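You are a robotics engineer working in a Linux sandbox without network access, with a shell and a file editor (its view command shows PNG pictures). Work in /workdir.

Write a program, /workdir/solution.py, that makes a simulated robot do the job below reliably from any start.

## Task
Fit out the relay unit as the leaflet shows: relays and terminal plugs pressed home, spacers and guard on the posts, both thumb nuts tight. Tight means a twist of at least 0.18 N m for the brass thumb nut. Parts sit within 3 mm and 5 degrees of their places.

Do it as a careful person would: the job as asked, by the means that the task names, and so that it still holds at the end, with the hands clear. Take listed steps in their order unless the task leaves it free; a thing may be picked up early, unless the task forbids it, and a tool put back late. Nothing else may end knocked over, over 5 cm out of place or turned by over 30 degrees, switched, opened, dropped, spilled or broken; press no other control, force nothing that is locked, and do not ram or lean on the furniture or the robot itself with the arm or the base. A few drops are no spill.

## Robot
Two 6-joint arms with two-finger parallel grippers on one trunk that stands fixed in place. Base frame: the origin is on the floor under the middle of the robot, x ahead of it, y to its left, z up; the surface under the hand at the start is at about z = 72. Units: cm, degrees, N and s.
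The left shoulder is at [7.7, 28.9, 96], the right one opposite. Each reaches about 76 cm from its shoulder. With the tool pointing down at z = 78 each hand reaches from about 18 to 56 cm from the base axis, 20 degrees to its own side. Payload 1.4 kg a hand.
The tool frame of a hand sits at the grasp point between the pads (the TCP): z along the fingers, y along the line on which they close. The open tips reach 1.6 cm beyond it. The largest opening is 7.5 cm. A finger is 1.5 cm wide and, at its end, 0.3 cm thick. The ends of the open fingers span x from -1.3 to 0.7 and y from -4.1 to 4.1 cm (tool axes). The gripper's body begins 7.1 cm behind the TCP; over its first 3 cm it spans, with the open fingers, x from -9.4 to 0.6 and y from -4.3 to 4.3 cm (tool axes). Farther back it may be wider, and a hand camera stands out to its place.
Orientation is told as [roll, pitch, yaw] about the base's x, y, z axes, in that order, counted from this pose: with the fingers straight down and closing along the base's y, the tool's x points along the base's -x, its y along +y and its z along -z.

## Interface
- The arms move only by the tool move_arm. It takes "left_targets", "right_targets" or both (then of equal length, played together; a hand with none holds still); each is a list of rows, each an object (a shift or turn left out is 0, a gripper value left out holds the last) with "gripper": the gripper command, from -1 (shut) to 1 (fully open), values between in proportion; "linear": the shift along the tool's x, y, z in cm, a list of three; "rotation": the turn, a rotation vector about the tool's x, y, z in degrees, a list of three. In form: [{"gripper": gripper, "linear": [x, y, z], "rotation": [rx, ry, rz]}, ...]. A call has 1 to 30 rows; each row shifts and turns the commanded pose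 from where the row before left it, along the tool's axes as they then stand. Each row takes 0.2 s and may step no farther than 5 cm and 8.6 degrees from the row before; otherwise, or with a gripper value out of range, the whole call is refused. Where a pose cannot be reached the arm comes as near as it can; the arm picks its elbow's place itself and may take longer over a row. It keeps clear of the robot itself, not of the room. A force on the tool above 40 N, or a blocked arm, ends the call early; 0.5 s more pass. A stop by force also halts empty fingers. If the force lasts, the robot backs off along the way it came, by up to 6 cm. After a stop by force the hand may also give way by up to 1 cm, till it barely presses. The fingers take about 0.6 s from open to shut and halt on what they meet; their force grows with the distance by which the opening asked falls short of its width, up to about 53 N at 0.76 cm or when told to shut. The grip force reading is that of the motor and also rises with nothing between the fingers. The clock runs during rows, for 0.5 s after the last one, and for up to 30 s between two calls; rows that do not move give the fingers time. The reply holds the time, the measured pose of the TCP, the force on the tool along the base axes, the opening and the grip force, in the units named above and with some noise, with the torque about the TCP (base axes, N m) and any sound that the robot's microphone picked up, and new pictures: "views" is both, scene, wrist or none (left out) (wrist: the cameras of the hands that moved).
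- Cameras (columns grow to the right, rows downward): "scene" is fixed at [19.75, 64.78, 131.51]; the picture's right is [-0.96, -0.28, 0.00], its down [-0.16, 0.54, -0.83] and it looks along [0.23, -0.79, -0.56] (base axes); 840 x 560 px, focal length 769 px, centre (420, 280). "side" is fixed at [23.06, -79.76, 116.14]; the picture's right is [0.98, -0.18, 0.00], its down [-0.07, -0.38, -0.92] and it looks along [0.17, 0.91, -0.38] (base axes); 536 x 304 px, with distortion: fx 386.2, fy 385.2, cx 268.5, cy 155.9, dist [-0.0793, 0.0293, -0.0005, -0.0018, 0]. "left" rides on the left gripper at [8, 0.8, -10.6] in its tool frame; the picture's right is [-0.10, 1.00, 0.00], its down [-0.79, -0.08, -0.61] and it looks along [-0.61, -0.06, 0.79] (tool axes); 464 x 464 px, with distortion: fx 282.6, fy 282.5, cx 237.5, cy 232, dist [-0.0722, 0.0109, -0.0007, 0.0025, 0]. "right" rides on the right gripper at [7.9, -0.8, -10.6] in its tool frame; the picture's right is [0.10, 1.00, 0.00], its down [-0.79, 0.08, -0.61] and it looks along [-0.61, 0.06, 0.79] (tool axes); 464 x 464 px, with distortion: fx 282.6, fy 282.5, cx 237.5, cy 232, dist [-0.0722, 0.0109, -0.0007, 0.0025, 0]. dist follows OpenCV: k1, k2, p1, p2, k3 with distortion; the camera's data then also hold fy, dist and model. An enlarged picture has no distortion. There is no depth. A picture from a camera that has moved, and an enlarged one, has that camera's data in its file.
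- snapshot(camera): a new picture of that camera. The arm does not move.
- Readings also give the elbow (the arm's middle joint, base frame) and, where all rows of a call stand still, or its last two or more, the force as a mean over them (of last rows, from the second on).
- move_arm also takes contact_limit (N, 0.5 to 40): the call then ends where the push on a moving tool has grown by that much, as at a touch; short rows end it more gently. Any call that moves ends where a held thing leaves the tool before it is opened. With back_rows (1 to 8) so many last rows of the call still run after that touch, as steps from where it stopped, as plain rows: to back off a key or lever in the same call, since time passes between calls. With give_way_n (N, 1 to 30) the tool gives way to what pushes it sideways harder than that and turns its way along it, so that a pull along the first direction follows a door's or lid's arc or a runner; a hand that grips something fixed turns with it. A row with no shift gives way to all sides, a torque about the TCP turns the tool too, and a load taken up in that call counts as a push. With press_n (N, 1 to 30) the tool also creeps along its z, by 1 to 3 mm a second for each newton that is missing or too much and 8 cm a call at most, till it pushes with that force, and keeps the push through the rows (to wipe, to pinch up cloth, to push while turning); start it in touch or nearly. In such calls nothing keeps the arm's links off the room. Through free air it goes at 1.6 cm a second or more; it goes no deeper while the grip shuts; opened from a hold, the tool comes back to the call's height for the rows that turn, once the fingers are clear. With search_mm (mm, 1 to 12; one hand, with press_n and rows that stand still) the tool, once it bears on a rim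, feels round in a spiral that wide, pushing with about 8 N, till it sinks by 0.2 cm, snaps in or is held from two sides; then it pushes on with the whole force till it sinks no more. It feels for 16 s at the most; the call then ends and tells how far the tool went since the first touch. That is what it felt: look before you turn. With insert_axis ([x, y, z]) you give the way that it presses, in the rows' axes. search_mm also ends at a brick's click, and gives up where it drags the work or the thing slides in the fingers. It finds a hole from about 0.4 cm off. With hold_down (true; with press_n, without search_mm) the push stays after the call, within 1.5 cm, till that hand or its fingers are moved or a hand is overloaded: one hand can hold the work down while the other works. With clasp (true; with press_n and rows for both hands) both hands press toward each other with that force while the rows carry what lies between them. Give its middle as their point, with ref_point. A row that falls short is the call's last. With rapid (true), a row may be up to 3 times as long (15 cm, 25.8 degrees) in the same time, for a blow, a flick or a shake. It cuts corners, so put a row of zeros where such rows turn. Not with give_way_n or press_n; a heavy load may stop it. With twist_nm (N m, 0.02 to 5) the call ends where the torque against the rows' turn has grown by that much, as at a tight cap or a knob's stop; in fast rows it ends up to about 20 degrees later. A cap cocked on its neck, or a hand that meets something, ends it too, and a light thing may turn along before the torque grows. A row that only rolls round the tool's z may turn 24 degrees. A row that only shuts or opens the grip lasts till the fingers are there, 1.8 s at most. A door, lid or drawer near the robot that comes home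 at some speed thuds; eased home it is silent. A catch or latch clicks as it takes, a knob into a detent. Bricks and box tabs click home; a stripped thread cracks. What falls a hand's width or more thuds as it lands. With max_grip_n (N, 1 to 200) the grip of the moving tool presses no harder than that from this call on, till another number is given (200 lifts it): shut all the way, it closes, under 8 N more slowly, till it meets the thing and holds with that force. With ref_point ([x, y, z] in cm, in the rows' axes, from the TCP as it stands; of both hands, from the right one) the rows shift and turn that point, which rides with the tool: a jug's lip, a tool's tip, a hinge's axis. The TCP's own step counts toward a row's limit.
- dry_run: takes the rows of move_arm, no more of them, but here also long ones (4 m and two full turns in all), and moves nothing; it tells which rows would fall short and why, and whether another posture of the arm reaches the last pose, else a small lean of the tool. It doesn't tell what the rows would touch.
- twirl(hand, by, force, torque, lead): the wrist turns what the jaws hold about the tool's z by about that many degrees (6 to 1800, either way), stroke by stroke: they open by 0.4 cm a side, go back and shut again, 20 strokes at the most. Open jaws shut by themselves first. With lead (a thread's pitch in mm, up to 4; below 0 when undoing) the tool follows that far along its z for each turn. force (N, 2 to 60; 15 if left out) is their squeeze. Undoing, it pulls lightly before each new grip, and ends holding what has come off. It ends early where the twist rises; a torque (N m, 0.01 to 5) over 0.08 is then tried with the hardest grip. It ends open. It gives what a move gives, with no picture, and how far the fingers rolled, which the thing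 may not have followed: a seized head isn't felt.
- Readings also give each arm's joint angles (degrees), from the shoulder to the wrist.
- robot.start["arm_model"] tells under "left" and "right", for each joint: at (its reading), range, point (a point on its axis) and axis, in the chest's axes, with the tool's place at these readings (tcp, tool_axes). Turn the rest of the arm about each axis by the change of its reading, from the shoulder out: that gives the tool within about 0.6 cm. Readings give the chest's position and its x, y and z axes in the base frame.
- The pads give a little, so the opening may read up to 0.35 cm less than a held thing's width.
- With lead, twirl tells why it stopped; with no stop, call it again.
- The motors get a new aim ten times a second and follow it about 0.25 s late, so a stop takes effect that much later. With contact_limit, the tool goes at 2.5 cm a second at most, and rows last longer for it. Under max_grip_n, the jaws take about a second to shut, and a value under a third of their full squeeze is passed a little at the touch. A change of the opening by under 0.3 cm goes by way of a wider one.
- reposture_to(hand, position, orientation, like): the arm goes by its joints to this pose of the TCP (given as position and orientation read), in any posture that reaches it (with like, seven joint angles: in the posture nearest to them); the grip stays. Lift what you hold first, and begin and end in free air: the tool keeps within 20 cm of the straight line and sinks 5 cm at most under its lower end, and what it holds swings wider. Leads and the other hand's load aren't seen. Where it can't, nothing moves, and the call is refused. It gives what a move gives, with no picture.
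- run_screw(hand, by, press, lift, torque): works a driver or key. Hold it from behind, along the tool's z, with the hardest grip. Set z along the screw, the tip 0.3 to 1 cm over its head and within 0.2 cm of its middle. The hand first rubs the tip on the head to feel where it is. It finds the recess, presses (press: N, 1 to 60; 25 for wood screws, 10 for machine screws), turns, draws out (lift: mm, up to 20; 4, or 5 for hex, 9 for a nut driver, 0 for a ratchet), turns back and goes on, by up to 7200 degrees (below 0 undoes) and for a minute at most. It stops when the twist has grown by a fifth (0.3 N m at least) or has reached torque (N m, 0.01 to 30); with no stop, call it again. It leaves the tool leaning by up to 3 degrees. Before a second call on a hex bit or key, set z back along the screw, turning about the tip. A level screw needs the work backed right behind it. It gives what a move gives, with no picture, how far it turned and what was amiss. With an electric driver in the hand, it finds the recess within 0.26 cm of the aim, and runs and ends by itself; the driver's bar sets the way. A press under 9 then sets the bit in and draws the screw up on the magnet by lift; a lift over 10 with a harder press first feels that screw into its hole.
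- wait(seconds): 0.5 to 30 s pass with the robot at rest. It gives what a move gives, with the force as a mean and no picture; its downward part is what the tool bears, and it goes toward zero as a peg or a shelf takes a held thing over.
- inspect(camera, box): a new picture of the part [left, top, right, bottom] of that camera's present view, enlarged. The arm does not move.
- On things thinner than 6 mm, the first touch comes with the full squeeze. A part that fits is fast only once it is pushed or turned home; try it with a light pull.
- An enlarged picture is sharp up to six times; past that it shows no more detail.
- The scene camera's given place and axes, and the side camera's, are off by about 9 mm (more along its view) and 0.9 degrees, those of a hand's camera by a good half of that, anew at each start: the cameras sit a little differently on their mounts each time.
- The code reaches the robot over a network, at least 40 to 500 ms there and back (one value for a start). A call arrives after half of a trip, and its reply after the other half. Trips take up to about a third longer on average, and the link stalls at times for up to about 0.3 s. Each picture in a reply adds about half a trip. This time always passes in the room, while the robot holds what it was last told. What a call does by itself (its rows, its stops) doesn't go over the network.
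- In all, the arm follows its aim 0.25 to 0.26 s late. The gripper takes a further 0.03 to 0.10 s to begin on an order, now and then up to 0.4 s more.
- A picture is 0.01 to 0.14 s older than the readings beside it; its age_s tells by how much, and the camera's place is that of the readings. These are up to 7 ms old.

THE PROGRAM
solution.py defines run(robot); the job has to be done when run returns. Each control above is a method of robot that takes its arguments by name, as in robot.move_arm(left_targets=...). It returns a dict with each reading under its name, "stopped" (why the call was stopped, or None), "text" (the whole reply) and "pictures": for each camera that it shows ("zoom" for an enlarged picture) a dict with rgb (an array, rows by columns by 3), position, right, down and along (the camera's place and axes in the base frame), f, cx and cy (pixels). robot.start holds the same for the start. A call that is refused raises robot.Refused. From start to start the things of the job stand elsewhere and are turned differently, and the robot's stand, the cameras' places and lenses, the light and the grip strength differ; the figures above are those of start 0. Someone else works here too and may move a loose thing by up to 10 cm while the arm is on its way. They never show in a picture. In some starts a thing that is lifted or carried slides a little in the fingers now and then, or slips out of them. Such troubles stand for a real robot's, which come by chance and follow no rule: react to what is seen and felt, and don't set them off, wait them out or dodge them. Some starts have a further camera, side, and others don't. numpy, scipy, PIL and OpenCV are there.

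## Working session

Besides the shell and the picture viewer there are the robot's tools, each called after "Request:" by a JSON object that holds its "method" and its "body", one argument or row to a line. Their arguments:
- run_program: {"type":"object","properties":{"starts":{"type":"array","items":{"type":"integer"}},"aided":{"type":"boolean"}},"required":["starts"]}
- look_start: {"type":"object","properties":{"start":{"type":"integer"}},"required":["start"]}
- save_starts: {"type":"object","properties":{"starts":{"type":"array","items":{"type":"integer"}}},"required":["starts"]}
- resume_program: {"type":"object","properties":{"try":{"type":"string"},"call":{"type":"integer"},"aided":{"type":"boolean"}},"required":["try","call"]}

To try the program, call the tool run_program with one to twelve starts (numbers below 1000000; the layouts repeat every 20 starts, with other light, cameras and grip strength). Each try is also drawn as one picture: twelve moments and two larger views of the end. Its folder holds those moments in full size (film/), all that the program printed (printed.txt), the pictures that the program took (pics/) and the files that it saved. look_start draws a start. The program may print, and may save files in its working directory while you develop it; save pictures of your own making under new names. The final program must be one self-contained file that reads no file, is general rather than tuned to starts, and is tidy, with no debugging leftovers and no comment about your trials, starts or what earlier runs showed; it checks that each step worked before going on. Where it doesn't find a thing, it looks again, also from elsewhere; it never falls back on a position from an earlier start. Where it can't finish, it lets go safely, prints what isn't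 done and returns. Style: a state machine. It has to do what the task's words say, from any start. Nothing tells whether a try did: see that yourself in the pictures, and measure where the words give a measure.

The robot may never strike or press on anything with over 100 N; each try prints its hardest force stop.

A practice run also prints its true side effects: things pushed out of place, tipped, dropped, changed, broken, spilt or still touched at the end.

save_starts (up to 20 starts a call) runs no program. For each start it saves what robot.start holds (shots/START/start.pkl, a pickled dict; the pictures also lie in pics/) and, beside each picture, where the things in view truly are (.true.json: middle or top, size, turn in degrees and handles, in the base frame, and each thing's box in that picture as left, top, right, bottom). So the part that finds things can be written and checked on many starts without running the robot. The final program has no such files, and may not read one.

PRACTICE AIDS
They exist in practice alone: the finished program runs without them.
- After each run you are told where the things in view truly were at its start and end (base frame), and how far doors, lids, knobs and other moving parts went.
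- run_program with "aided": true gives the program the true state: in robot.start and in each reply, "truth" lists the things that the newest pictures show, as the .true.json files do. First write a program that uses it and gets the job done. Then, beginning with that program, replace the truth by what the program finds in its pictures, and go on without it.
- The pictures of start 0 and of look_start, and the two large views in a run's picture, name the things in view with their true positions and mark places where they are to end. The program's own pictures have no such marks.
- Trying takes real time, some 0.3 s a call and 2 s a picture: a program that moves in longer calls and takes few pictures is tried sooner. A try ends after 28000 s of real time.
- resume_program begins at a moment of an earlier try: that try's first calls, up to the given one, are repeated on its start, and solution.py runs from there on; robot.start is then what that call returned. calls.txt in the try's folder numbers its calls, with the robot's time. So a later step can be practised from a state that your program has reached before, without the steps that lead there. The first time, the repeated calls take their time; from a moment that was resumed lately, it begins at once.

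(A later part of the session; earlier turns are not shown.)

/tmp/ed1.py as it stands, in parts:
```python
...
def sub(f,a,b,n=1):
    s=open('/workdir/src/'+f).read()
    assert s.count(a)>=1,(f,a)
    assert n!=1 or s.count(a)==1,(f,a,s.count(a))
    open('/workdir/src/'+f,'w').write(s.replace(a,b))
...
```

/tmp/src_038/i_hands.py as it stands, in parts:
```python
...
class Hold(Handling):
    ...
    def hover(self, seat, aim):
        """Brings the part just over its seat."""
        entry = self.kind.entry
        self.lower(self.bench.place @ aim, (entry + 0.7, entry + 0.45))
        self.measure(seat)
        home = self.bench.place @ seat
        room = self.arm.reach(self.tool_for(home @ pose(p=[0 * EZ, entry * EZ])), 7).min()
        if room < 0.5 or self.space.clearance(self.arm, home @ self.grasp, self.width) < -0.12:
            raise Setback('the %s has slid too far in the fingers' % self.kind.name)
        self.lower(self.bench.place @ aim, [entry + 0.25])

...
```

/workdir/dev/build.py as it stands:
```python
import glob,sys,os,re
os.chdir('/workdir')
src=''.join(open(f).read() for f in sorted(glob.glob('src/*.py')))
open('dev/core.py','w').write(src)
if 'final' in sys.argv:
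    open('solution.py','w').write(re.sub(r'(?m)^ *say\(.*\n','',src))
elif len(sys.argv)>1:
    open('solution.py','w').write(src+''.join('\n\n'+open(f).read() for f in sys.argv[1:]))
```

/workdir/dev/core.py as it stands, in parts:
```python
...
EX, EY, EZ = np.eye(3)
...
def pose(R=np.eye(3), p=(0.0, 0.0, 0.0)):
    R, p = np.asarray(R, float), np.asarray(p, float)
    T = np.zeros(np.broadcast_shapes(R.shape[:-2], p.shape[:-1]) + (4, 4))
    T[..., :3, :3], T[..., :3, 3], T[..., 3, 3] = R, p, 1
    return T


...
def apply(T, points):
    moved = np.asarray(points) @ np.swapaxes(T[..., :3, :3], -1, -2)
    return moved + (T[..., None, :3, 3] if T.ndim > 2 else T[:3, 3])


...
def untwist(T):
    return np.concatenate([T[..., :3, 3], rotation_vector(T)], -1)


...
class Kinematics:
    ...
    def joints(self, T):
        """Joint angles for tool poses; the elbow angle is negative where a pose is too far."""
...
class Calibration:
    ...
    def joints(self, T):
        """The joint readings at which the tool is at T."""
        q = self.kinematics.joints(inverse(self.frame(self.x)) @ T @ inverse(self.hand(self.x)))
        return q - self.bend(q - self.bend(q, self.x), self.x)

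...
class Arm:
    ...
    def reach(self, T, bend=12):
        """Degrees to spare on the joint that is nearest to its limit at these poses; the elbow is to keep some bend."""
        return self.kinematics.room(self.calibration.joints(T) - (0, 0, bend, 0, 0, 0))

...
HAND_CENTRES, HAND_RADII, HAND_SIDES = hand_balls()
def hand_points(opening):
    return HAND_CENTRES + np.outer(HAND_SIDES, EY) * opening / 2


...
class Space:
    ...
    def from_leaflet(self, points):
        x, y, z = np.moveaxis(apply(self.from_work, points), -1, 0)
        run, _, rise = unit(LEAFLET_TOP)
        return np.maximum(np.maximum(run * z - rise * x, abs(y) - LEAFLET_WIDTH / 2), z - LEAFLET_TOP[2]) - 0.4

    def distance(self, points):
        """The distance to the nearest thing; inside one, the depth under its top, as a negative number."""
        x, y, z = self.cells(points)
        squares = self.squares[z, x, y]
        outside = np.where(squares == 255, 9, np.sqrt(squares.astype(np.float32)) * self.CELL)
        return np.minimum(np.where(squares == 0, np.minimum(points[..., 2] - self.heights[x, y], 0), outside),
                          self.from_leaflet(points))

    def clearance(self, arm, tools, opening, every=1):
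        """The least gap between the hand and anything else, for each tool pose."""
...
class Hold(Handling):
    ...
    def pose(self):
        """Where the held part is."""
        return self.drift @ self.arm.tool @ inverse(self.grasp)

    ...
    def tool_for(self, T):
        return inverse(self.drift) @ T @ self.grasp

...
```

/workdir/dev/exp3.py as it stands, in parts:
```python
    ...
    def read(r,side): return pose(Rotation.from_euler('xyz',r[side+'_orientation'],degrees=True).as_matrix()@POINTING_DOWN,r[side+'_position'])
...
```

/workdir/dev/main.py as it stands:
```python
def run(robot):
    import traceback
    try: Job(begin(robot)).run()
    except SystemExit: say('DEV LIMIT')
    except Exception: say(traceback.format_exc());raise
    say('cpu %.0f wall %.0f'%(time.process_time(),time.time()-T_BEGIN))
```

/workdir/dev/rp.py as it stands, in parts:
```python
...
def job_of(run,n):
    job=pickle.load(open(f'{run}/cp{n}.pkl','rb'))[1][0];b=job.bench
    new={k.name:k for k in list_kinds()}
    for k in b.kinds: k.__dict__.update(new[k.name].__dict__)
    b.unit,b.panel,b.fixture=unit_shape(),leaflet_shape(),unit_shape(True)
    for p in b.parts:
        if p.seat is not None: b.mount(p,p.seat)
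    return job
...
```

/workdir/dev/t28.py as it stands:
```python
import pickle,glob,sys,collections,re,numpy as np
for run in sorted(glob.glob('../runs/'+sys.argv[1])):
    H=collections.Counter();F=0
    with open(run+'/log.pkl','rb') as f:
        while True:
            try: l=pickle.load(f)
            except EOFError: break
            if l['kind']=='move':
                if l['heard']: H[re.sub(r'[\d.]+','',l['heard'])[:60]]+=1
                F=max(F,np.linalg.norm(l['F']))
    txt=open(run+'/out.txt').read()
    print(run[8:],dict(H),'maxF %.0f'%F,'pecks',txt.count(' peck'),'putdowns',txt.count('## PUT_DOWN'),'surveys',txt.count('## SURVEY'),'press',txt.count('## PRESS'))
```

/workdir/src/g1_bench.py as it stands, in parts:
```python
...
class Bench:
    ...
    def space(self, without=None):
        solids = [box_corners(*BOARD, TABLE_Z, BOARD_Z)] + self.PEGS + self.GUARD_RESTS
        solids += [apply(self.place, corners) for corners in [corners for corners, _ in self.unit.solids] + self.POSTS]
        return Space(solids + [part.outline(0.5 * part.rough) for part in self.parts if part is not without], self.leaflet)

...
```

```bash
cd /workdir; cat src/h_plan.py; cat src/e_arm.py
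```

```text
# ------------------------------------------------------------------ planning

class Planner:
    """Chooses the arm and the grasp for a part, and the put-downs that turn it till it can be fitted."""

    GAP, NARROW_GAP = 0.9, 0.55
    LIFT = 3.0
    PUT_DOWN = 4.0

    def __init__(self, bench, part, seats, aside=False):
        self.bench, self.part, self.kind, self.aside = bench, part, part.kind, aside
        self.space = bench.space(part)
        self.seats = np.concatenate([seat @ self.kind.symmetries for seat in seats])
        self.stations = self.values = None
        self.gap = self.GAP

    def cost(self, arm, poses, grasps, widths, least=0.1, gap=GAP, seating=False):
        """How awkward it is to hold the part at each pose with each grasp, the fingers open by a gap and that clear."""
        lift = self.kind.entry + 1.5 if seating else self.LIFT
        down = -np.einsum('pj,gj->pg', poses[:, 2, :3], grasps[:, :3, 2])
        level = abs(np.einsum('pj,gj->pg', poses[:, 2, :3], grasps[:, :3, 1]))
        p, g = np.nonzero((down > 0.45) & (level < 0.7))
        tools = poses[p] @ grasps[g]
        room = np.minimum(arm.reach(tools), arm.reach(shift(z=lift) @ tools))
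        room[arm.calibration.in_base(tools[:, :3, 3])[:, 1] * arm.sign < -17] = 0
        p, g, tools, room = (a[room > 2.5] for a in (p, g, tools, room))
        clear = np.zeros(len(p))
        for width in np.unique(widths[g].round(1)):
            same = np.flatnonzero(widths[g].round(1) == width)
            for batch in np.array_split(same, len(same) // 500 + 1):
                clear[batch] = np.minimum(*(self.space.clearance(arm, tools[batch], width + wider) for wider in (0, gap)))
        lean = np.arcsin(tools[:, 2, 0]) / RAD
        sight = apply(tools, np.linspace(PINCH, arm.calibration.mount[:3, 3], 14)[4:])
        blind = np.maximum(1 - self.space.distance(sight).min(-1), 0)
        cramped = 0.05 / (np.maximum(clear, 0.1) ** 2 + 0.01) + 25 * np.maximum(0.1 - clear, 0)
        costs = np.full(down.shape, np.inf)
        costs[p, g] = np.where(clear < least, np.inf, 8 / room + cramped + 3 * level[p, g] ** 2
                               + (((lean + 18) / 20) ** 2 + (np.maximum(abs(lean) - 32, 0) / 7) ** 2 + 2 * blind
                                  if seating else ((lean + 10) / 40) ** 2 + blind))
        return costs

    def spots(self):
        """The clearest places on the board within each arm's easy reach."""
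        x0, x1, y0, y1 = BOARD
        grid = np.array([(x, y, BOARD_Z) for x in np.arange(x0 + 3, x1 - 3, 1.0) for y in np.arange(y0 + 3, y1 - 3, 1.0)])
        free = np.minimum(self.space.floor_room(grid), 8)
        reaches = [abs(norm(arm.outward(grid)) - 40) for arm in self.bench.arms]
        merits = [free - 0.15 * reach for reach in reaches + [np.maximum(*reaches)]]
        return np.unique([grid[np.where(free > 2.5, merit, merit - 20).argmax()] for merit in merits], axis=0)

    def explore(self):
        """Finds, for every way to put the part down, the cost of fitting it from there."""
        kind, arms = self.kind, self.bench.arms
        self.stations = np.concatenate([pose(p=spot) @ kind.lying(30) for spot in self.spots()])
        self.holding = np.hstack([self.cost(arm, self.stations, kind.grasps, kind.widths) for arm in arms])
        self.values = np.full(len(self.stations), np.inf)
        for _ in range(3):
            self.values = (self.holding + self.onward()).min(1) + self.PUT_DOWN

    def onward(self):
        """For each arm's grasps, the cost of the rest of the way."""
        if self.values is None:
            return self.direct + np.tile(self.kind.grasp_costs, 2)
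        return np.minimum(self.direct, (self.holding + self.values[:, None]).min(0)) + np.tile(self.kind.grasp_costs, 2)

    def first_grasp(self):
        """The arm, the grasp and its width to pick the part up with; None where there is no way."""
        kind, arms = self.kind, self.bench.arms
        self.direct = np.hstack([self.cost(arm, self.seats, kind.grasps, kind.widths, seating=True).min(0) for arm in arms])
        for least, self.gap in ((0.1, self.GAP), (0.0, self.NARROW_GAP), (-0.25, self.NARROW_GAP))[:1 + self.part.troubles]:
            here = np.hstack([self.cost(arm, self.part.T[None], kind.grasps, kind.widths, least, self.gap)[0] for arm in arms])
            if np.isfinite(here.min()):
                break
        for tool in self.part.blocked:
            distance, angle = gap(tool, self.part.T @ kind.grasps)
            here += np.tile(8 * (distance < 2.5) * np.maximum(1 - angle / 45, 0), 2)
        if self.aside or (here + self.onward()).min() >= here.min() + self.direct.min() + self.PUT_DOWN + 2:
            self.explore()
        total = here + (self.holding.min(0) + np.tile(kind.grasp_costs, 2) if self.aside else self.onward())
        total += np.random.default_rng(self.part.troubles).random(len(total)) * min(self.part.troubles, 3)
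        side, g = divmod(total.argmin(), len(kind.grasps))
        say('  total %.1f' % total.min())
        return (arms[side], kind.grasps[g], kind.widths[g]) if np.isfinite(total.min()) else None

    def parking_costs(self, arm, grasp, width):
        if self.values is None:
            self.explore()
        return self.cost(arm, self.stations, grasp[None], np.array([width]), 0.0)[:, 0] + np.minimum(self.values, 100)

    def parking(self, arm, grasp, width):
        """The best way to put the part down in this grasp; failing any, it goes down as it is held."""
        costs = self.parking_costs(arm, grasp, width)
        if np.isfinite(costs.min()):
            return self.stations[costs.argmin()]
        held = pose(arm.tool[:3, :3] @ grasp[:3, :3].T)
        poses = pose(p=self.spots() - apply(held, self.kind.hull)[:, 2].min() * EZ) @ held
        return poses[arm.reach(poses @ grasp).argmax()]

    def destination(self, arm, grasp, width):
        """Where to take the part in this grasp. For a seat, also the symmetry by which the part will lie turned on it."""
        costs = self.cost(arm, self.seats, grasp[None], np.array([width]), -0.02, seating=True)[:, 0]
        if self.aside or np.isinf(costs.min()) or (costs.min() > self.direct.min() + 2 * self.PUT_DOWN
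                                                   and costs.min() > self.parking_costs(arm, grasp, width).min()):
            return self.parking(arm, grasp, width), None
        seat, symmetry = divmod(costs.argmin(), len(self.kind.symmetries))
        return self.seats[seat * len(self.kind.symmetries)], self.kind.symmetries[symmetry]


# ---------------------------------------------------------------------- arms

class Setback(Exception):
    """A step did not work out; the job goes on from a fresh look at the part, or from a survey of the table."""

    def __init__(self, what, survey=False):
        super().__init__(what)
        self.survey = survey


class Arm:
    """One arm with its gripper and camera. Poses are true poses in the work frame."""

    FRICTION = np.array([0.12, 0.3, 0.08, 0.08, 0.15, 0.12])
    SOFTNESS = np.array([0.716, 0.716, 0.716, 5.73, 5.73, 5.73])
    OPEN = 7.5

    def __init__(self, robot, side):
        self.robot, self.side, self.sign = robot, side, 1 if side == 'left' else -1
        self.kinematics = Kinematics(robot.start, side)
        self.note(robot.start)
        self.goal, self.lead = self.q, np.zeros(6)
        picture = robot.start['pictures'][side]
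        axes = Rotation.from_matrix(np.array([picture['right'], picture['down'], picture['along']]).T)
        mount = inverse(self.kinematics.tool(self.q)) @ pose(axes.as_matrix(), picture['position'])
        self.calibration = Calibration(self.kinematics, mount)
        self.lens = View(picture, np.eye(4), None)
        self.grey = np.median(log_colour(picture['rgb'][400:460, 150:310]), axis=(0, 1))

    def note(self, reply):
        self.reply = reply
        R = Rotation.from_euler('xyz', reply[self.side + '_orientation'], degrees=True).as_matrix()
        self.q = self.kinematics.joints(pose(R @ POINTING_DOWN, reply[self.side + '_position']))
        self.width, self.force, self.torque = (reply[self.side + name] for name in ('_gripper_width', '_ft_force', '_torque'))

    @property
    def tool(self):
        return self.calibration.tool(self.q)

    def outward(self, points):
        """The level way from the shoulder to these points."""
        return (self.calibration.in_base(points) - self.kinematics.base)[..., :2]

    def bearing(self, point):
        x, y = self.outward(point)
        return np.arctan2(y, x) / RAD

    def reach(self, T, bend=12):
        """Degrees to spare on the joint that is nearest to its limit at these poses; the elbow is to keep some bend."""
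        return self.kinematics.room(self.calibration.joints(T) - (0, 0, bend, 0, 0, 0))

    def send(self, rows, **options):
        self.heard = ''
        for first in range(0, len(rows), 30):
            self.note(self.robot.move_arm(**{self.side + '_targets': rows[first:first + 30]}, **options))
            self.heard += ' '.join(line for line in self.reply['text'].splitlines() if line.startswith('heard'))
            if self.reply['stopped'] or 'out of reach' in self.reply['text']:
                self.goal, self.lead = self.q, np.zeros(6)
                return False
        return True

    def follow(self, path, opening=None, trust=0.5, **options):
        """Goes through joint readings, a row each, aiming ahead of every joint by its friction.

        That share of the miss which is trusted to last is made up for in the next move.
        """
        aim, rows = self.kinematics.tool(self.goal + self.lead), []
        for q in np.r_[self.joint_way(self.goal, path[0], 4, 8)[:-1], path]:
            step, self.goal = q - self.goal, q
            self.lead = self.lead + np.minimum(1, abs(step) / 0.15) * (np.sign(step) * self.FRICTION - self.lead)
            move = untwist(inverse(aim) @ self.kinematics.tool(q + self.lead))
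            aim = aim @ twist(move)
            rows.append({'linear': move[:3].tolist(), 'rotation': move[3:].tolist()})
        if opening is not None:
            rows[0]['gripper'] = self.grip_command(opening)
        arrived = self.send(rows, **options)
        self.goal = self.goal + trust * (self.q - self.goal)
        return arrived

    def joint_way(self, start, end, pace=2.6, swing=7.0):
        """Joint readings, a row apart, straight through joint space."""
        poses = self.kinematics.tool(np.linspace(start, end, 21))
        distance, angle = gap(poses[:-1], poses[1:])
        count = int(20 * max(distance.max() / pace, angle.max() / swing)) + 1
        return np.linspace(start, end, count + 1)[1:]

    def move(self, T, pace=1.0, **options):
        """Goes straight to a pose, easing into it."""
        start = self.calibration.tool(self.goal)
        distance, angle = gap(start, T)
        count = int(max(distance / pace, angle / 5)) + 3
        share = np.interp(np.arange(1, count + 1), (0, count - 2, count - 1, count), (0, count - 2, count - 1.45, count - 1.25))
        path = start @ twist(np.outer(share / share[-1], untwist(inverse(start) @ T)))
        return self.follow(self.calibration.joints(path), **options)

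    def press(self, T, point, forces):
        """Aims each joint so far beyond a pose that the tool, held there, pushes at a point with these forces in turn."""
        q, kinematics = self.calibration.joints(T), self.kinematics
        aims = [np.clip(q + self.SOFTNESS * kinematics.torques(q, point, force), kinematics.low + 0.7, kinematics.high - 0.7)
                for force in forces]
        return self.follow(np.concatenate([self.joint_way(a, b, 0.4) for a, b in zip([self.goal] + aims, aims)]), trust=0)

    def relax(self):
        """Takes the aim back to where the hand is, so that it presses on nothing."""
        self.follow(self.joint_way(self.goal, self.q, 0.7), trust=0)

    def grip_command(self, opening):
        return float(np.clip(2 * opening / self.OPEN - 1, -1, 1))

    def grip(self, opening, **options):
        self.send([{'gripper': self.grip_command(opening)}], **options)

    def look(self, point=None, radius=None):
        """A picture of the camera's whole view, or of the ball with this radius round a point."""
        camera, size = self.calibration.camera(self.q), self.lens.size
        box = [0, 0, *size]
        if point is not None:
            X = apply(inverse(camera), point)
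            half = int(np.clip(self.lens.f * radius * norm(X) / max(X[2], 1) ** 2, size.min() / 12, size.min() / 2))
            u = self.lens.project(X) - self.lens.c
            u = self.lens.c + u / (1 + 0.065 * (u @ u) / self.lens.f ** 2)
            u = np.clip(u, half, size - half).astype(int)
            box = [*(u - half), *(u + half)]
        picture = self.robot.inspect(camera=self.side, box=[int(edge) for edge in box])['pictures']['zoom']
        view = View(picture, camera, self.grey)
        view.obstruct(finger_shape(self.width), self.tool)
        return view

    def find_mount(self, views):
        """Measures the camera's place on the hand from the outline of the open fingers."""
        mean = np.minimum([view.rgb for view in views], 2 * np.exp(self.grey)).mean(0).astype(np.uint8)
        view = View({'rgb': mean, 'f': views[0].f, 'cx': views[0].c[0] + 0.5, 'cy': views[0].c[1] + 0.5},
                    self.calibration.mount, self.grey)
        fingers = finger_shape(self.width)
        fingers.solids = []
        twists = spread(np.eye(4), view.T[:3, 3], view.T[:3, :3], (0.4, 0.4, 0.8), [0.5] * 3)
        starts = twist(np.random.default_rng().normal(size=(200, 6)) * (2, 2, 2, 1, 1, 1) @ twists.T)
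        fit = max((Fit(fingers, [view], start, np.eye(4), twists, (20, 12, 7, 4, 3)) for start in starts),
                  key=lambda fit: fit.support)
        if fit.support > 0.7:
            self.calibration.fix_mount(inverse(fit.T) @ view.T)
        return fit.support > 0.7
```

```bash
cd /workdir/dev; grep -n "^checkpoint 5[0-9][0-9]\|^checkpoint 6[0-9][0-9]" ../runs/038_start328/out.txt; cat > /tmp/t.py <<'EOF'
from rp import *
import numpy as np
for n in (518,590):
    job=job_of('../runs/038_start328',n);h=job.hold;b=job.bench;seat=job.seat;entry=h.kind.entry
    home=b.place@seat
    print('reach',h.arm.reach(h.tool_for(home @ pose(p=[0 * EZ, entry * EZ])), 7), 'joints',h.arm.calibration.joints(h.tool_for(home)),h.arm.kinematics.low,h.arm.kinematics.high)
    T=home@h.grasp
    print('clear',h.space.clearance(h.arm,T,h.width))
    balls=hand_points(h.width);P=apply(T,balls);d=h.space.distance(P)-HAND_RADII;k=d.argmin();print(d[k],balls[k],P[k], 'leaflet',(h.space.from_leaflet(P)-HAND_RADII).min())
    print('grasp',untwist(h.grasp),untwist(h.expected), 'place',untwist(b.place))
    for p in b.parts: print(p.kind.name,p.centre,p.seat is not None,p.rough)
EOF
cp /tmp/t.py t46.py; python3 t46.py
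```

```text
564:checkpoint 518 RECOVER
567:checkpoint 528 CHOOSE
576:checkpoint 535 SURVEY
595:checkpoint 556 CHOOSE
611:checkpoint 570 INSERT
633:checkpoint 590 RECOVER
636:checkpoint 600 CHOOSE
652:checkpoint 614 INSERT
704:checkpoint 668 CHOOSE
reach [6.46 0.26] joints [23.89 13.95 13.46 -16.04 35.00 -63.34] [-148.00 -28.00 0.00 -164.23 -88.00 -118.00] [173.00 178.00 161.23 11.77 88.00 118.00]
clear 0.6735623788833618
0.6735623788833618 [0.19 -2.11 1.55] [3.91 -0.20 4.40] leaflet 8.338953092725063
grasp [-0.00 -1.06 0.80 -104.52 103.71 37.64] [0.00 -1.06 0.80 -104.17 104.17 37.80] place [0.00 0.00 0.00 0.00 0.00 0.00]
relay [1.80 3.70 2.37] True False
relay [1.80 -3.70 2.37] True False
relay [1.80 0.00 2.37] True False
orange plug [-2.89 5.00 1.00] True False
green plug [-2.89 0.50 1.00] True False
blue plug [-2.89 -4.60 1.00] True False
spacer [1.80 -6.80 2.45] True False
spacer [1.80 6.80 2.45] True False
guard [-11.01 -17.11 0.44] False False
guard [18.09 15.96 1.09] False True
nut [-15.15 14.09 -0.56] False True
nut [8.10 -16.05 -1.33] False True
reach [0.85 -8.42] joints [24.09 11.85 7.85 -13.29 34.15 -62.84] [-148.00 -28.00 0.00 -164.23 -88.00 -118.00] [173.00 178.00 161.23 11.77 88.00 118.00]
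clear 0.6735623788833618
0.6735623788833618 [0.19 2.11 1.55] [-0.31 -0.21 4.54] leaflet 8.433204442647552
grasp [-0.01 -1.05 0.98 -104.46 104.15 37.05] [0.00 -1.05 0.98 -104.44 104.44 37.47] place [0.00 0.00 0.00 0.00 0.00 0.00]
relay [1.80 3.70 2.37] True False
relay [1.80 -3.70 2.37] True False
relay [1.80 0.00 2.37] True False
orange plug [-2.89 5.00 1.00] True False
green plug [-2.89 0.50 1.00] True False
blue plug [-2.89 -4.60 1.00] True False
spacer [1.80 -6.80 2.45] True False
spacer [1.80 6.80 2.45] True False
guard [-13.27 4.25 -0.84] False False
nut [-15.48 14.21 -0.26] False True
nut [7.68 -16.13 -0.92] False True
```

```bash
cd /workdir; python3 - <<'EOF'
exec(open('/tmp/ed1.py').read())
sub('i_hands.py',"'the %s has slid too far in the fingers'","'the %s cannot be taken home in this grasp'")
EOF
python3 dev/build.py dev/hook.py dev/main.py; bash dev/smoke.sh
```

```text
undefined set()
unknown attrs set()
reached first move
```

Request:
{"method": "run_program", "body": {
  "starts": [368,369,360,361,362,363,364,365,366,367,370,377]
}}

```text
start 368: the program ran to its end; ended at 1895 s after 994 calls; force stops 0; side effects: none; picture: runs/039_start368/film.png
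truly, at the start (base frame, cm): white spacer middle [48.3, -15.1, 75.3], turned -171.0 degrees; white spacer middle [45.7, 21.0, 74.4], turned -17.0 degrees; relay guard middle [42.5, -17.3, 74.6], turned -89.0 degrees; yellow relay middle [55.1, 14.1, 75.0], turned 41.0 degrees; yellow relay middle [41.3, -4.5, 75.0], turned -40.0 degrees; yellow relay middle [45.2, 7.2, 75.0], turned 6.0 degrees; orange terminal plug middle [42.6, 1.1, 73.9], turned -84.0 degrees; green terminal plug middle [53.7, -26.2, 73.6], turned 141.0 degrees; blue terminal plug middle [34.2, -12.6, 72.7], turned 86.0 degrees; brass thumb nut middle [61.4, -16.6, 72.8], turned 44.0 degrees; brass thumb nut middle [38.2, 13.8, 73.5], turned -67.0 degrees; relay unit middle [53.7, -0.3, 76.7], turned -90.0 degrees; relay unit leaflet middle [72.6, -3.0, 86.5], turned -90.0 degrees
truly, at the end (base frame, cm): white spacer middle [55.5, -7.2, 76.5], turned -146.0 degrees; white spacer middle [55.5, 6.5, 76.5], turned -56.0 degrees; relay guard middle [55.5, -0.4, 78.8], turned -90.0 degrees; yellow relay middle [55.5, 3.4, 76.5], turned -90.0 degrees; yellow relay middle [55.5, -4.0, 76.5], turned -90.0 degrees; yellow relay middle [55.5, -0.3, 76.5], turned -90.0 degrees; orange terminal plug middle [50.9, 4.7, 75.1], turned -90.0 degrees; green terminal plug middle [50.8, 0.2, 75.1], turned -91.0 degrees; blue terminal plug middle [50.8, -4.9, 75.1], turned -90.0 degrees; brass thumb nut middle [55.5, -7.1, 80.0], turned 10.0 degrees; brass thumb nut middle [55.5, 6.5, 80.0], turned -68.0 degrees
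The relay unit is fitted out.

start 369: the program ran to its end; ended at 1745 s after 1036 calls; force stops 0; side effects: none; picture: runs/039_start369/film.png
truly, at the start (base frame, cm): white spacer middle [30.2, -4.5, 74.4], turned -147.0 degrees; white spacer middle [35.0, 0.0, 75.3], turned 37.0 degrees; relay guard middle [36.8, -12.3, 74.6], turned -87.0 degrees; yellow relay middle [47.9, 26.3, 74.1], turned 177.0 degrees; yellow relay middle [34.9, 16.1, 75.0], turned -67.0 degrees; yellow relay middle [57.8, 20.8, 73.3], turned 117.0 degrees; orange terminal plug middle [44.5, -8.6, 73.9], turned -94.0 degrees; green terminal plug middle [52.5, 26.6, 72.7], turned -177.0 degrees; blue terminal plug middle [43.8, 20.3, 73.9], turned -64.0 degrees; brass thumb nut middle [28.8, 4.2, 72.6], turned -63.0 degrees; brass thumb nut middle [49.5, -23.4, 72.6], turned -168.0 degrees; relay unit middle [48.7, 4.7, 76.7], turned -90.0 degrees; relay unit leaflet middle [66.6, 2.5, 86.5], turned -91.0 degrees
truly, at the end (base frame, cm): white spacer middle [50.3, -2.2, 76.5], turned -133.0 degrees; white spacer middle [50.5, 11.4, 76.5], turned -11.0 degrees; relay guard middle [50.4, 4.6, 78.8], turned -91.0 degrees; yellow relay middle [50.5, 8.3, 76.5], turned -91.0 degrees; yellow relay middle [50.4, 4.6, 76.5], turned -91.0 degrees; yellow relay middle [50.3, 0.9, 76.5], turned -91.0 degrees; orange terminal plug middle [45.8, 9.7, 75.1], turned -91.0 degrees; green terminal plug middle [45.7, 5.2, 75.1], turned -91.0 degrees; blue terminal plug middle [45.6, 0.1, 75.1], turned -91.0 degrees; brass thumb nut middle [50.5, 11.4, 80.0], turned -66.0 degrees; brass thumb nut middle [50.3, -2.2, 80.0], turned 161.0 degrees
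The relay unit is fitted out.

start 360: the program ran to its end; ended at 1812 s after 950 calls; force stops 0; side effects: none; picture: runs/039_start360/film.png
truly, at the start (base frame, cm): white spacer middle [57.4, 17.8, 74.4], turned -32.0 degrees; white spacer middle [28.9, 3.9, 72.6], turned 88.0 degrees; relay guard middle [37.5, -17.3, 74.6], turned -89.0 degrees; yellow relay middle [38.8, 10.5, 75.0], turned 74.0 degrees; yellow relay middle [40.6, 21.3, 74.1], turned 103.0 degrees; yellow relay middle [50.0, -17.7, 75.0], turned -121.0 degrees; orange terminal plug middle [30.2, -22.0, 73.0], turned 13.0 degrees; green terminal plug middle [52.2, -28.4, 73.0], turned -61.0 degrees; blue terminal plug middle [31.9, -10.1, 73.9], turned 63.0 degrees; brass thumb nut middle [35.6, 3.4, 73.5], turned -18.0 degrees; brass thumb nut middle [43.0, -22.4, 73.5], turned 68.0 degrees; relay unit middle [48.7, -0.3, 76.7], turned -90.0 degrees; relay unit leaflet middle [66.9, -2.8, 86.5], turned -90.0 degrees
truly, at the end (base frame, cm): white spacer middle [50.5, 6.5, 76.5], turned -116.0 degrees; white spacer middle [50.3, -7.1, 76.5], turned -126.0 degrees; relay guard middle [50.4, -0.2, 78.8], turned -91.0 degrees; yellow relay middle [50.4, 3.4, 76.5], turned -91.0 degrees; yellow relay middle [50.3, -4.0, 76.5], turned -91.0 degrees; yellow relay middle [50.4, -0.3, 76.5], turned -91.0 degrees; orange terminal plug middle [45.7, 4.8, 75.1], turned -91.0 degrees; green terminal plug middle [45.7, 0.3, 75.1], turned -91.0 degrees; blue terminal plug middle [45.6, -4.8, 75.1], turned -91.0 degrees; brass thumb nut middle [50.3, -7.1, 80.0], turned -80.0 degrees; brass thumb nut middle [50.5, 6.5, 80.0], turned 116.0 degrees
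The relay unit is fitted out.

start 361: the program ran to its end; ended at 1609 s after 982 calls; force stops 0; side effects: none; picture: runs/039_start361/film.png
truly, at the start (base frame, cm): white spacer middle [29.1, -7.8, 74.4], turned 57.0 degrees; white spacer middle [31.0, 20.9, 74.4], turned -119.0 degrees; relay guard middle [37.1, -7.4, 73.7], turned -88.0 degrees; yellow relay middle [32.6, 10.0, 75.0], turned -121.0 degrees; yellow relay middle [57.6, 1.9, 73.0], turned 160.0 degrees; yellow relay middle [47.8, -14.7, 75.0], turned -131.0 degrees; orange terminal plug middle [29.7, -1.3, 72.7], turned 104.0 degrees; green terminal plug middle [51.5, 13.2, 73.9], turned -141.0 degrees; blue terminal plug middle [43.0, 13.4, 73.9], turned -89.0 degrees; brass thumb nut middle [58.4, -28.1, 72.6], turned -1.0 degrees; brass thumb nut middle [46.6, -26.6, 72.6], turned -1.0 degrees; relay unit middle [48.7, -0.3, 76.7], turned -90.0 degrees; relay unit leaflet middle [66.9, -2.8, 86.5], turned -90.0 degrees
truly, at the end (base frame, cm): white spacer middle [50.3, -7.2, 76.5], turned 50.0 degrees; white spacer middle [50.5, 6.4, 76.5], turned -118.0 degrees; relay guard middle [50.4, -0.3, 78.8], turned -91.0 degrees; yellow relay middle [50.3, -4.1, 76.5], turned -91.0 degrees; yellow relay middle [50.4, 3.3, 76.5], turned -91.0 degrees; yellow relay middle [50.4, -0.4, 76.6], turned -91.0 degrees; orange terminal plug middle [45.8, 4.7, 75.1], turned -92.0 degrees; green terminal plug middle [45.7, 0.2, 75.1], turned -91.0 degrees; blue terminal plug middle [45.6, -4.9, 75.1], turned -91.0 degrees; brass thumb nut middle [50.5, 6.4, 80.0], turned -18.0 degrees; brass thumb nut middle [50.2, -7.2, 80.0], turned -112.0 degrees
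The relay unit is fitted out.

start 362: the program ran to its end; ended at 1743 s after 985 calls; force stops 0; side effects: none; picture: runs/039_start362/film.png
truly, at the start (base frame, cm): white spacer middle [34.9, 5.1, 75.3], turned 121.0 degrees; white spacer middle [38.0, 11.5, 75.3], turned -117.0 degrees; relay guard middle [32.8, -16.1, 74.3], turned -92.0 degrees; yellow relay middle [33.9, 0.6, 75.0], turned 132.0 degrees; yellow relay middle [41.9, 7.5, 75.0], turned 68.0 degrees; yellow relay middle [27.3, 9.1, 75.0], turned 95.0 degrees; orange terminal plug middle [46.3, 7.6, 73.9], turned 108.0 degrees; green terminal plug middle [33.2, 12.0, 73.9], turned 16.0 degrees; blue terminal plug middle [25.2, -19.1, 73.0], turned -94.0 degrees; brass thumb nut middle [59.2, -30.6, 72.6], turned 12.0 degrees; brass thumb nut middle [27.5, -0.6, 73.5], turned -134.0 degrees; relay unit middle [43.7, -5.3, 76.7], turned -90.0 degrees; relay unit leaflet middle [62.0, -4.6, 86.5], turned -89.0 degrees
truly, at the end (base frame, cm): white spacer middle [45.6, -12.1, 76.5], turned -178.0 degrees; white spacer middle [45.7, 1.5, 76.5], turned -115.0 degrees; relay guard middle [45.7, -5.2, 78.8], turned -91.0 degrees; yellow relay middle [45.6, -5.3, 76.5], turned -90.0 degrees; yellow relay middle [45.6, -9.0, 76.5], turned -90.0 degrees; yellow relay middle [45.6, -1.6, 76.5], turned -90.0 degrees; orange terminal plug middle [40.9, -0.3, 75.1], turned -90.0 degrees; green terminal plug middle [40.9, -4.8, 75.1], turned -90.0 degrees; blue terminal plug middle [40.9, -9.8, 75.1], turned -91.0 degrees; brass thumb nut middle [45.6, 1.5, 80.0], turned -36.0 degrees; brass thumb nut middle [45.6, -12.1, 80.0], turned 142.0 degrees
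The relay unit is fitted out.

start 363: the program ran to its end; ended at 1728 s after 1041 calls; force stops 0; side effects: none; picture: runs/039_start363/film.png
truly, at the start (base frame, cm): white spacer middle [25.5, 9.0, 74.4], turned -120.0 degrees; white spacer middle [42.8, 10.6, 75.3], turned -60.0 degrees; relay guard middle [32.5, -22.3, 74.6], turned -89.0 degrees; yellow relay middle [55.1, 10.6, 73.3], turned -75.0 degrees; yellow relay middle [41.2, -21.4, 75.0], turned -98.0 degrees; yellow relay middle [48.1, -20.9, 75.0], turned 46.0 degrees; orange terminal plug middle [25.0, 3.1, 72.7], turned -108.0 degrees; green terminal plug middle [24.3, -15.1, 73.0], turned -14.0 degrees; blue terminal plug middle [27.1, -27.5, 73.9], turned 139.0 degrees; brass thumb nut middle [39.4, -32.3, 72.6], turned 170.0 degrees; brass thumb nut middle [31.9, -7.5, 73.5], turned 143.0 degrees; relay unit middle [43.7, -5.3, 76.7], turned -90.0 degrees; relay unit leaflet middle [61.4, -12.4, 86.5], turned -91.0 degrees
truly, at the end (base frame, cm): white spacer middle [45.4, -12.0, 76.5], turned -113.0 degrees; white spacer middle [45.6, 1.6, 76.5], turned -170.0 degrees; relay guard middle [45.6, -5.2, 78.8], turned -91.0 degrees; yellow relay middle [45.4, -8.9, 76.5], turned -91.0 degrees; yellow relay middle [45.5, -5.3, 76.5], turned -91.0 degrees; yellow relay middle [45.6, -1.6, 76.5], turned -91.0 degrees; orange terminal plug middle [40.9, -0.2, 75.1], turned -91.0 degrees; green terminal plug middle [40.8, -4.7, 75.1], turned -91.0 degrees; blue terminal plug middle [40.7, -9.8, 75.1], turned -91.0 degrees; brass thumb nut middle [45.6, 1.6, 80.0], turned -92.0 degrees; brass thumb nut middle [45.4, -12.0, 80.0], turned 96.0 degrees
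The relay unit is fitted out.

start 364: the program ran to its end; ended at 1409 s after 910 calls; force stops 0; side effects: none; picture: runs/039_start364/film.png
truly, at the start (base frame, cm): white spacer middle [38.8, 5.3, 75.3], turned -152.0 degrees; white spacer middle [59.8, 25.5, 74.4], turned 66.0 degrees; relay guard middle [37.5, -12.3, 74.6], turned -89.0 degrees; yellow relay middle [37.4, 14.6, 75.0], turned 23.0 degrees; yellow relay middle [36.7, 9.5, 75.0], turned 10.0 degrees; yellow relay middle [37.7, 21.5, 75.0], turned -105.0 degrees; orange terminal plug middle [46.6, 19.3, 73.9], turned -49.0 degrees; green terminal plug middle [47.9, -21.4, 73.6], turned -73.0 degrees; blue terminal plug middle [44.5, -15.7, 73.9], turned 167.0 degrees; brass thumb nut middle [30.5, 9.0, 72.8], turned 44.0 degrees; brass thumb nut middle [51.9, -12.9, 73.5], turned -159.0 degrees; relay unit middle [48.7, 4.7, 76.7], turned -90.0 degrees; relay unit leaflet middle [67.1, 0.3, 86.5], turned -91.0 degrees
truly, at the end (base frame, cm): white spacer middle [50.5, 11.5, 76.5], turned 152.0 degrees; white spacer middle [50.4, -2.1, 76.5], turned 3.0 degrees; relay guard middle [50.4, 4.8, 78.8], turned -91.0 degrees; yellow relay middle [50.4, 1.0, 76.5], turned -90.0 degrees; yellow relay middle [50.4, 4.7, 76.5], turned -90.0 degrees; yellow relay middle [50.4, 8.4, 76.5], turned -90.0 degrees; orange terminal plug middle [45.7, 9.7, 75.1], turned -91.0 degrees; green terminal plug middle [45.7, 5.2, 75.1], turned -91.0 degrees; blue terminal plug middle [45.7, 0.1, 75.1], turned -90.0 degrees; brass thumb nut middle [50.5, 11.5, 80.0], turned 134.0 degrees; brass thumb nut middle [50.4, -2.1, 80.0], turned 138.0 degrees
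The relay unit is fitted out.

start 365: the program ran to its end; ended at 1510 s after 1001 calls; force stops 0; side effects: none; picture: runs/039_start365/film.png
truly, at the start (base frame, cm): white spacer middle [37.7, 9.6, 75.3], turned -137.0 degrees; white spacer middle [51.7, 25.8, 74.4], turned -150.0 degrees; relay guard middle [38.1, -8.8, 74.6], turned -86.0 degrees; yellow relay middle [46.0, 26.9, 74.1], turned -44.0 degrees; yellow relay middle [51.5, 21.3, 75.0], turned 72.0 degrees; yellow relay middle [57.4, 15.1, 74.1], turned -10.0 degrees; orange terminal plug middle [33.8, 9.4, 73.9], turned -179.0 degrees; green terminal plug middle [56.6, -11.7, 73.6], turned 17.0 degrees; blue terminal plug middle [37.8, 16.7, 73.9], turned 51.0 degrees; brass thumb nut middle [45.6, 19.2, 73.5], turned -157.0 degrees; brass thumb nut middle [49.0, -11.1, 73.5], turned -85.0 degrees; relay unit middle [48.7, 4.7, 76.7], turned -90.0 degrees; relay unit leaflet middle [66.9, 2.2, 86.5], turned -90.0 degrees
truly, at the end (base frame, cm): white spacer middle [50.5, 11.3, 76.5], turned 159.0 degrees; white spacer middle [49.8, -2.2, 76.5], turned 133.0 degrees; relay guard middle [50.2, 4.6, 78.8], turned 87.0 degrees; yellow relay middle [50.3, 8.3, 76.5], turned -92.0 degrees; yellow relay middle [50.2, 4.6, 76.5], turned -92.0 degrees; yellow relay middle [50.0, 0.9, 76.5], turned -92.0 degrees; orange terminal plug middle [45.7, 9.8, 75.1], turned -93.0 degrees; green terminal plug middle [45.5, 5.3, 75.1], turned -93.0 degrees; blue terminal plug middle [45.3, 0.2, 75.1], turned -93.0 degrees; brass thumb nut middle [50.5, 11.4, 80.0], turned 151.0 degrees; brass thumb nut middle [49.9, -2.2, 80.0], turned -119.0 degrees
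The relay unit is fitted out.

start 366: the program ran to its end; ended at 1762 s after 1073 calls; force stops 0; side effects: none; picture: runs/039_start366/film.png
truly, at the start (base frame, cm): white spacer middle [55.4, 10.0, 75.3], turned 168.0 degrees; white spacer middle [45.6, 5.2, 75.3], turned -131.0 degrees; relay guard middle [43.0, -19.2, 74.6], turned -96.0 degrees; yellow relay middle [63.3, 10.1, 73.3], turned 92.0 degrees; yellow relay middle [45.2, 9.8, 75.0], turned 115.0 degrees; yellow relay middle [55.6, -29.4, 75.0], turned -103.0 degrees; orange terminal plug middle [45.8, 17.6, 73.0], turned -35.0 degrees; green terminal plug middle [40.3, 6.5, 73.9], turned -17.0 degrees; blue terminal plug middle [53.6, -23.8, 73.9], turned -52.0 degrees; brass thumb nut middle [37.9, -1.8, 73.5], turned -166.0 degrees; brass thumb nut middle [36.7, -10.3, 73.5], turned 132.0 degrees; relay unit middle [53.7, -5.3, 76.7], turned -90.0 degrees; relay unit leaflet middle [72.5, -10.4, 86.5], turned -90.0 degrees
truly, at the end (base frame, cm): white spacer middle [55.5, 1.5, 76.5], turned -174.0 degrees; white spacer middle [55.5, -12.1, 76.5], turned -148.0 degrees; relay guard middle [55.5, -5.3, 78.8], turned 90.0 degrees; yellow relay middle [55.5, -9.0, 76.5], turned -90.0 degrees; yellow relay middle [55.5, -5.3, 76.5], turned -90.0 degrees; yellow relay middle [55.5, -1.6, 76.5], turned -90.0 degrees; orange terminal plug middle [50.8, -0.3, 75.1], turned -90.0 degrees; green terminal plug middle [50.8, -4.8, 75.1], turned -90.0 degrees; blue terminal plug middle [50.8, -9.9, 75.1], turned -90.0 degrees; brass thumb nut middle [55.5, -12.1, 80.0], turned 150.0 degrees; brass thumb nut middle [55.5, 1.5, 80.0], turned 70.0 degrees
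The relay unit is fitted out.

start 367: the program ran to its end; ended at 1999 s after 1002 calls; force stops 0; side effects: none; picture: runs/039_start367/film.png
truly, at the start (base frame, cm): white spacer middle [51.7, -19.9, 74.4], turned -43.0 degrees; white spacer middle [43.4, -19.0, 75.3], turned -143.0 degrees; relay guard middle [32.5, -19.0, 74.6], turned -103.0 degrees; yellow relay middle [47.5, 13.4, 75.0], turned 108.0 degrees; yellow relay middle [34.9, 5.3, 75.0], turned 174.0 degrees; yellow relay middle [38.2, 18.1, 73.3], turned 23.0 degrees; orange terminal plug middle [33.3, -6.0, 73.9], turned 136.0 degrees; green terminal plug middle [24.3, -4.1, 72.7], turned 117.0 degrees; blue terminal plug middle [42.5, 8.1, 73.9], turned -174.0 degrees; brass thumb nut middle [37.9, -33.4, 72.6], turned -78.0 degrees; brass thumb nut middle [52.3, -7.4, 72.6], turned 0.0 degrees; relay unit middle [43.7, -5.3, 76.7], turned -90.0 degrees; relay unit leaflet middle [61.9, -7.8, 86.5], turned -90.0 degrees
truly, at the end (base frame, cm): white spacer middle [45.4, -12.1, 76.5], turned 45.0 degrees; white spacer middle [45.6, 1.5, 76.5], turned -64.0 degrees; relay guard middle [45.5, -5.2, 78.8], turned -90.0 degrees; yellow relay middle [45.5, -1.6, 76.5], turned -91.0 degrees; yellow relay middle [45.5, -5.3, 76.5], turned -91.0 degrees; yellow relay middle [45.4, -9.0, 76.5], turned -91.0 degrees; orange terminal plug middle [40.8, -0.2, 75.1], turned -90.0 degrees; green terminal plug middle [40.8, -4.7, 75.1], turned -90.0 degrees; blue terminal plug middle [40.7, -9.8, 75.1], turned -90.0 degrees; brass thumb nut middle [45.4, -12.1, 80.0], turned -78.0 degrees; brass thumb nut middle [45.5, 1.5, 80.0], turned 11.0 degrees
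The relay unit is fitted out.

start 370: the program ran to its end; ended at 1777 s after 1022 calls; force stops 0; side effects: none; picture: runs/039_start370/film.png
truly, at the start (base frame, cm): white spacer middle [35.1, 14.3, 75.3], turned 163.0 degrees; white spacer middle [30.3, 7.9, 75.3], turned 58.0 degrees; relay guard middle [32.5, -12.3, 74.6], turned -93.0 degrees; yellow relay middle [27.5, 23.5, 75.0], turned 114.0 degrees; yellow relay middle [42.0, 26.8, 73.0], turned -24.0 degrees; yellow relay middle [34.8, 7.5, 75.0], turned 112.0 degrees; orange terminal plug middle [44.4, -14.5, 73.9], turned -62.0 degrees; green terminal plug middle [51.4, 16.2, 73.6], turned -153.0 degrees; blue terminal plug middle [24.0, -5.2, 72.7], turned -55.0 degrees; brass thumb nut middle [25.0, 11.8, 72.6], turned 58.0 degrees; brass thumb nut middle [38.7, 19.3, 73.5], turned 72.0 degrees; relay unit middle [43.7, 4.7, 76.7], turned -90.0 degrees; relay unit leaflet middle [61.8, -0.1, 86.5], turned -91.0 degrees
truly, at the end (base frame, cm): white spacer middle [45.7, 11.5, 76.5], turned 151.0 degrees; white spacer middle [45.2, -2.1, 76.5], turned 65.0 degrees; relay guard middle [45.4, 4.7, 78.8], turned -92.0 degrees; yellow relay middle [45.4, 4.7, 76.5], turned -92.0 degrees; yellow relay middle [45.3, 1.0, 76.5], turned -92.0 degrees; yellow relay middle [45.5, 8.4, 76.5], turned -92.0 degrees; orange terminal plug middle [40.9, 9.9, 75.1], turned -91.0 degrees; green terminal plug middle [40.7, 5.4, 75.1], turned -91.0 degrees; blue terminal plug middle [40.6, 0.3, 75.1], turned -92.0 degrees; brass thumb nut middle [45.2, -2.1, 80.0], turned 157.0 degrees; brass thumb nut middle [45.6, 11.5, 80.0], turned 67.0 degrees
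The relay unit is fitted out.

start 377: the program ran to its end; ended at 1371 s after 888 calls; force stops 0; side effects: none; picture: runs/039_start377/film.png
truly, at the start (base frame, cm): white spacer middle [31.9, 6.4, 75.3], turned -29.0 degrees; white spacer middle [30.8, 11.4, 74.4], turned 124.0 degrees; relay guard middle [32.5, -27.3, 74.6], turned -89.0 degrees; yellow relay middle [24.3, 4.0, 74.1], turned 0.0 degrees; yellow relay middle [24.4, 9.6, 74.1], turned 98.0 degrees; yellow relay middle [42.9, 2.4, 75.0], turned -162.0 degrees; orange terminal plug middle [31.9, -8.8, 73.9], turned 159.0 degrees; green terminal plug middle [33.5, 1.9, 73.9], turned -130.0 degrees; blue terminal plug middle [38.8, 8.6, 73.9], turned -80.0 degrees; brass thumb nut middle [46.2, -26.8, 73.5], turned -79.0 degrees; brass thumb nut middle [25.6, -14.6, 72.8], turned -76.0 degrees; relay unit middle [43.7, -10.3, 76.7], turned -90.0 degrees; relay unit leaflet middle [58.5, -8.9, 86.5], turned -92.0 degrees
truly, at the end (base frame, cm): white spacer middle [45.3, -17.1, 76.5], turned -31.0 degrees; white spacer middle [45.4, -3.5, 76.5], turned 154.0 degrees; relay guard middle [45.3, -10.3, 78.8], turned -90.0 degrees; yellow relay middle [45.2, -14.0, 76.5], turned -90.0 degrees; yellow relay middle [45.3, -6.6, 76.5], turned -90.0 degrees; yellow relay middle [45.3, -10.3, 76.5], turned -90.0 degrees; orange terminal plug middle [40.6, -5.3, 75.1], turned -90.0 degrees; green terminal plug middle [40.6, -9.8, 75.1], turned -90.0 degrees; blue terminal plug middle [40.5, -14.9, 75.1], turned -90.0 degrees; brass thumb nut middle [45.2, -17.1, 80.0], turned -95.0 degrees; brass thumb nut middle [45.3, -3.5, 80.0], turned 128.0 degrees
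The relay unit is fitted out.
```

```bash
cd /workdir/dev; python3 t28.py '039*' | cut -c1-220; cd ../runs; for r in 039*; do echo "$r: $(grep SETBACK $r/out.txt | cut -c17- | sort | uniq -c | tr '\n' ';') surveys $(grep -c '^## SURVEY' $r/out.txt)"; grep '^leaflet' $r/out.txt; done
```

```text
039_start360 {'heard: snap': 6} maxF 15 pecks 12 putdowns 3 surveys 0 press 0
039_start361 {'heard: snap': 6} maxF 16 pecks 11 putdowns 4 surveys 0 press 0
039_start362 {'heard: snap': 6} maxF 14 pecks 12 putdowns 3 surveys 1 press 0
039_start363 {'heard: snap': 6} maxF 16 pecks 14 putdowns 5 surveys 0 press 0
039_start364 {'heard: snap': 6} maxF 16 pecks 15 putdowns 0 surveys 0 press 0
039_start365 {'heard: snap': 6} maxF 16 pecks 18 putdowns 2 surveys 0 press 0
039_start366 {'heard: snap': 6} maxF 17 pecks 19 putdowns 4 surveys 0 press 0
039_start367 {'heard: snap': 6} maxF 14 pecks 14 putdowns 4 surveys 0 press 0
039_start368 {'heard: snap': 6} maxF 16 pecks 13 putdowns 2 surveys 0 press 0
039_start369 {'heard: snap': 6} maxF 15 pecks 15 putdowns 3 surveys 1 press 0
039_start370 {'heard: snap': 6} maxF 15 pecks 12 putdowns 5 surveys 0 press 0
039_start377 {'heard: snap': 6} maxF 15 pecks 14 putdowns 0 surveys 0 press 0
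039_start360:  surveys 0
leaflet [11.51 -2.53 -1.95 0.01 -0.04 0.05] sup 0.78 match 0.53
039_start361:  surveys 0
leaflet [11.48 -2.50 -1.95 0.01 -0.04 0.13] sup 0.75 match 0.46
039_start362:  surveys 1
leaflet [11.65 0.54 -1.96 0.01 0.06 1.45] sup 0.87 match 0.62
039_start363:  surveys 0
leaflet [11.04 -6.95 -1.96 -0.01 -0.00 -1.24] sup 0.77 match 0.45
039_start364:  surveys 0
leaflet [11.72 -4.25 -1.96 -0.01 -0.09 -0.79] sup 0.73 match 0.54
039_start365:  surveys 0
leaflet [11.47 -2.51 -1.95 -0.00 -0.04 0.08] sup 0.70 match 0.48
039_start366:  surveys 0
leaflet [12.75 -4.99 -1.96 0.00 0.01 -2.22] sup 0.63 match 0.39
039_start367:  surveys 0
leaflet [11.49 -2.49 -1.95 -0.02 -0.08 -0.02] sup 0.79 match 0.57
039_start368:  surveys 0
leaflet [12.18 -2.71 -1.96 0.00 0.00 0.30] sup 0.80 match 0.58
039_start369:       1 'the relay is not seen where it was'); surveys 1
leaflet [11.27 -2.09 -1.96 -0.01 -0.08 -0.75] sup 0.73 match 0.39
039_start370:  surveys 0
leaflet [11.40 -4.73 -1.95 -0.02 -0.07 -0.73] sup 0.78 match 0.58
039_start377:  surveys 0
leaflet [8.19 1.68 -1.96 -0.02 -0.02 -2.43] sup 0.76 match 0.31
```

```bash
cd /workdir/runs; for r in 039*; do echo "== $r"; grep '^  tighten' $r/out.txt | awk '{print}' | sed 's/(array.*//' | cut -c1-260 | tail -4; done; ls 039_start368 | head -30
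```

```text
== 039_start360
  tighten [0.25 0.26 0.29 0.30 0.50] angle 74 
  tighten [0.25 0.28 0.16 0.22 0.15 0.32 0.31 0.52] angle -0 
== 039_start361
  tighten [0.28 0.32 0.29 0.36 0.50] angle 74 
  tighten [0.25 0.23 0.21 0.10 0.21 0.30 0.30 0.51] angle 3 
== 039_start362
  tighten [0.32 0.34 0.39 0.41] angle -254 
  tighten [0.25 0.36 0.32 0.33 0.43] angle 4 
== 039_start363
  tighten [0.25 0.33 0.34 0.37 0.44] angle -256 
  tighten [0.25 0.40 0.29 0.28 0.33 0.44 0.62] angle -1 
== 039_start364
  tighten [0.22 0.22 0.24 0.28 0.28 0.38 0.35 0.36] angle 66 
  tighten [0.26 0.29 0.31 0.35 0.20 0.21 0.23 0.31 0.55] angle -26 
== 039_start365
  tighten [0.39 0.31 0.22 0.33 0.23 0.32 0.50 0.41] angle 16 
  tighten [0.20 0.25 0.30 0.33 0.35 0.46] angle 72 
== 039_start366
  tighten [0.21 0.35 0.31 0.53] angle 66 
  tighten [0.47 0.26 0.25 0.34 0.30 0.39 0.41] angle -1 
== 039_start367
  tighten [0.23 0.26 0.48 0.45] angle -254 
  tighten [0.19 0.32 0.32 0.30 0.34 0.18 0.19 0.43 0.37] angle -16 
== 039_start368
  tighten [0.17 0.24 0.30 0.54] angle 73 
  tighten [0.18 0.06 0.25 0.10 0.27 0.31 0.32 0.61] angle -4 
== 039_start369
  tighten [0.24 0.24 0.30 0.39 0.47] angle 24 
  tighten [0.18 0.42 0.28 0.37 0.07 0.32 0.16 0.19 0.47 0.32 0.42] angle 45 
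== 039_start370
  tighten [0.31 0.35 0.35 0.36 0.47] angle -16 
  tighten [0.14 0.25 0.33 0.46 0.33] angle 40 
== 039_start377
  tighten [0.17 0.25 0.23 0.37 0.46 0.39] angle 58 
  tighten [0.23 0.30 0.34 0.37 0.49] angle 34 
calls.txt
cp100.pkl
cp126.pkl
cp141.pkl
cp167.pkl
cp181.pkl
cp207.pkl
cp222.pkl
cp249.pkl
cp289.pkl
cp30.pkl
cp315.pkl
cp329.pkl
cp356.pkl
cp371.pkl
cp408.pkl
cp423.pkl
cp46.pkl
cp462.pkl
cp499.pkl
cp522.pkl
cp727.pkl
cp742.pkl
cp765.pkl
cp86.pkl
cp990.pkl
film
film.png
log.pkl
out.txt
```

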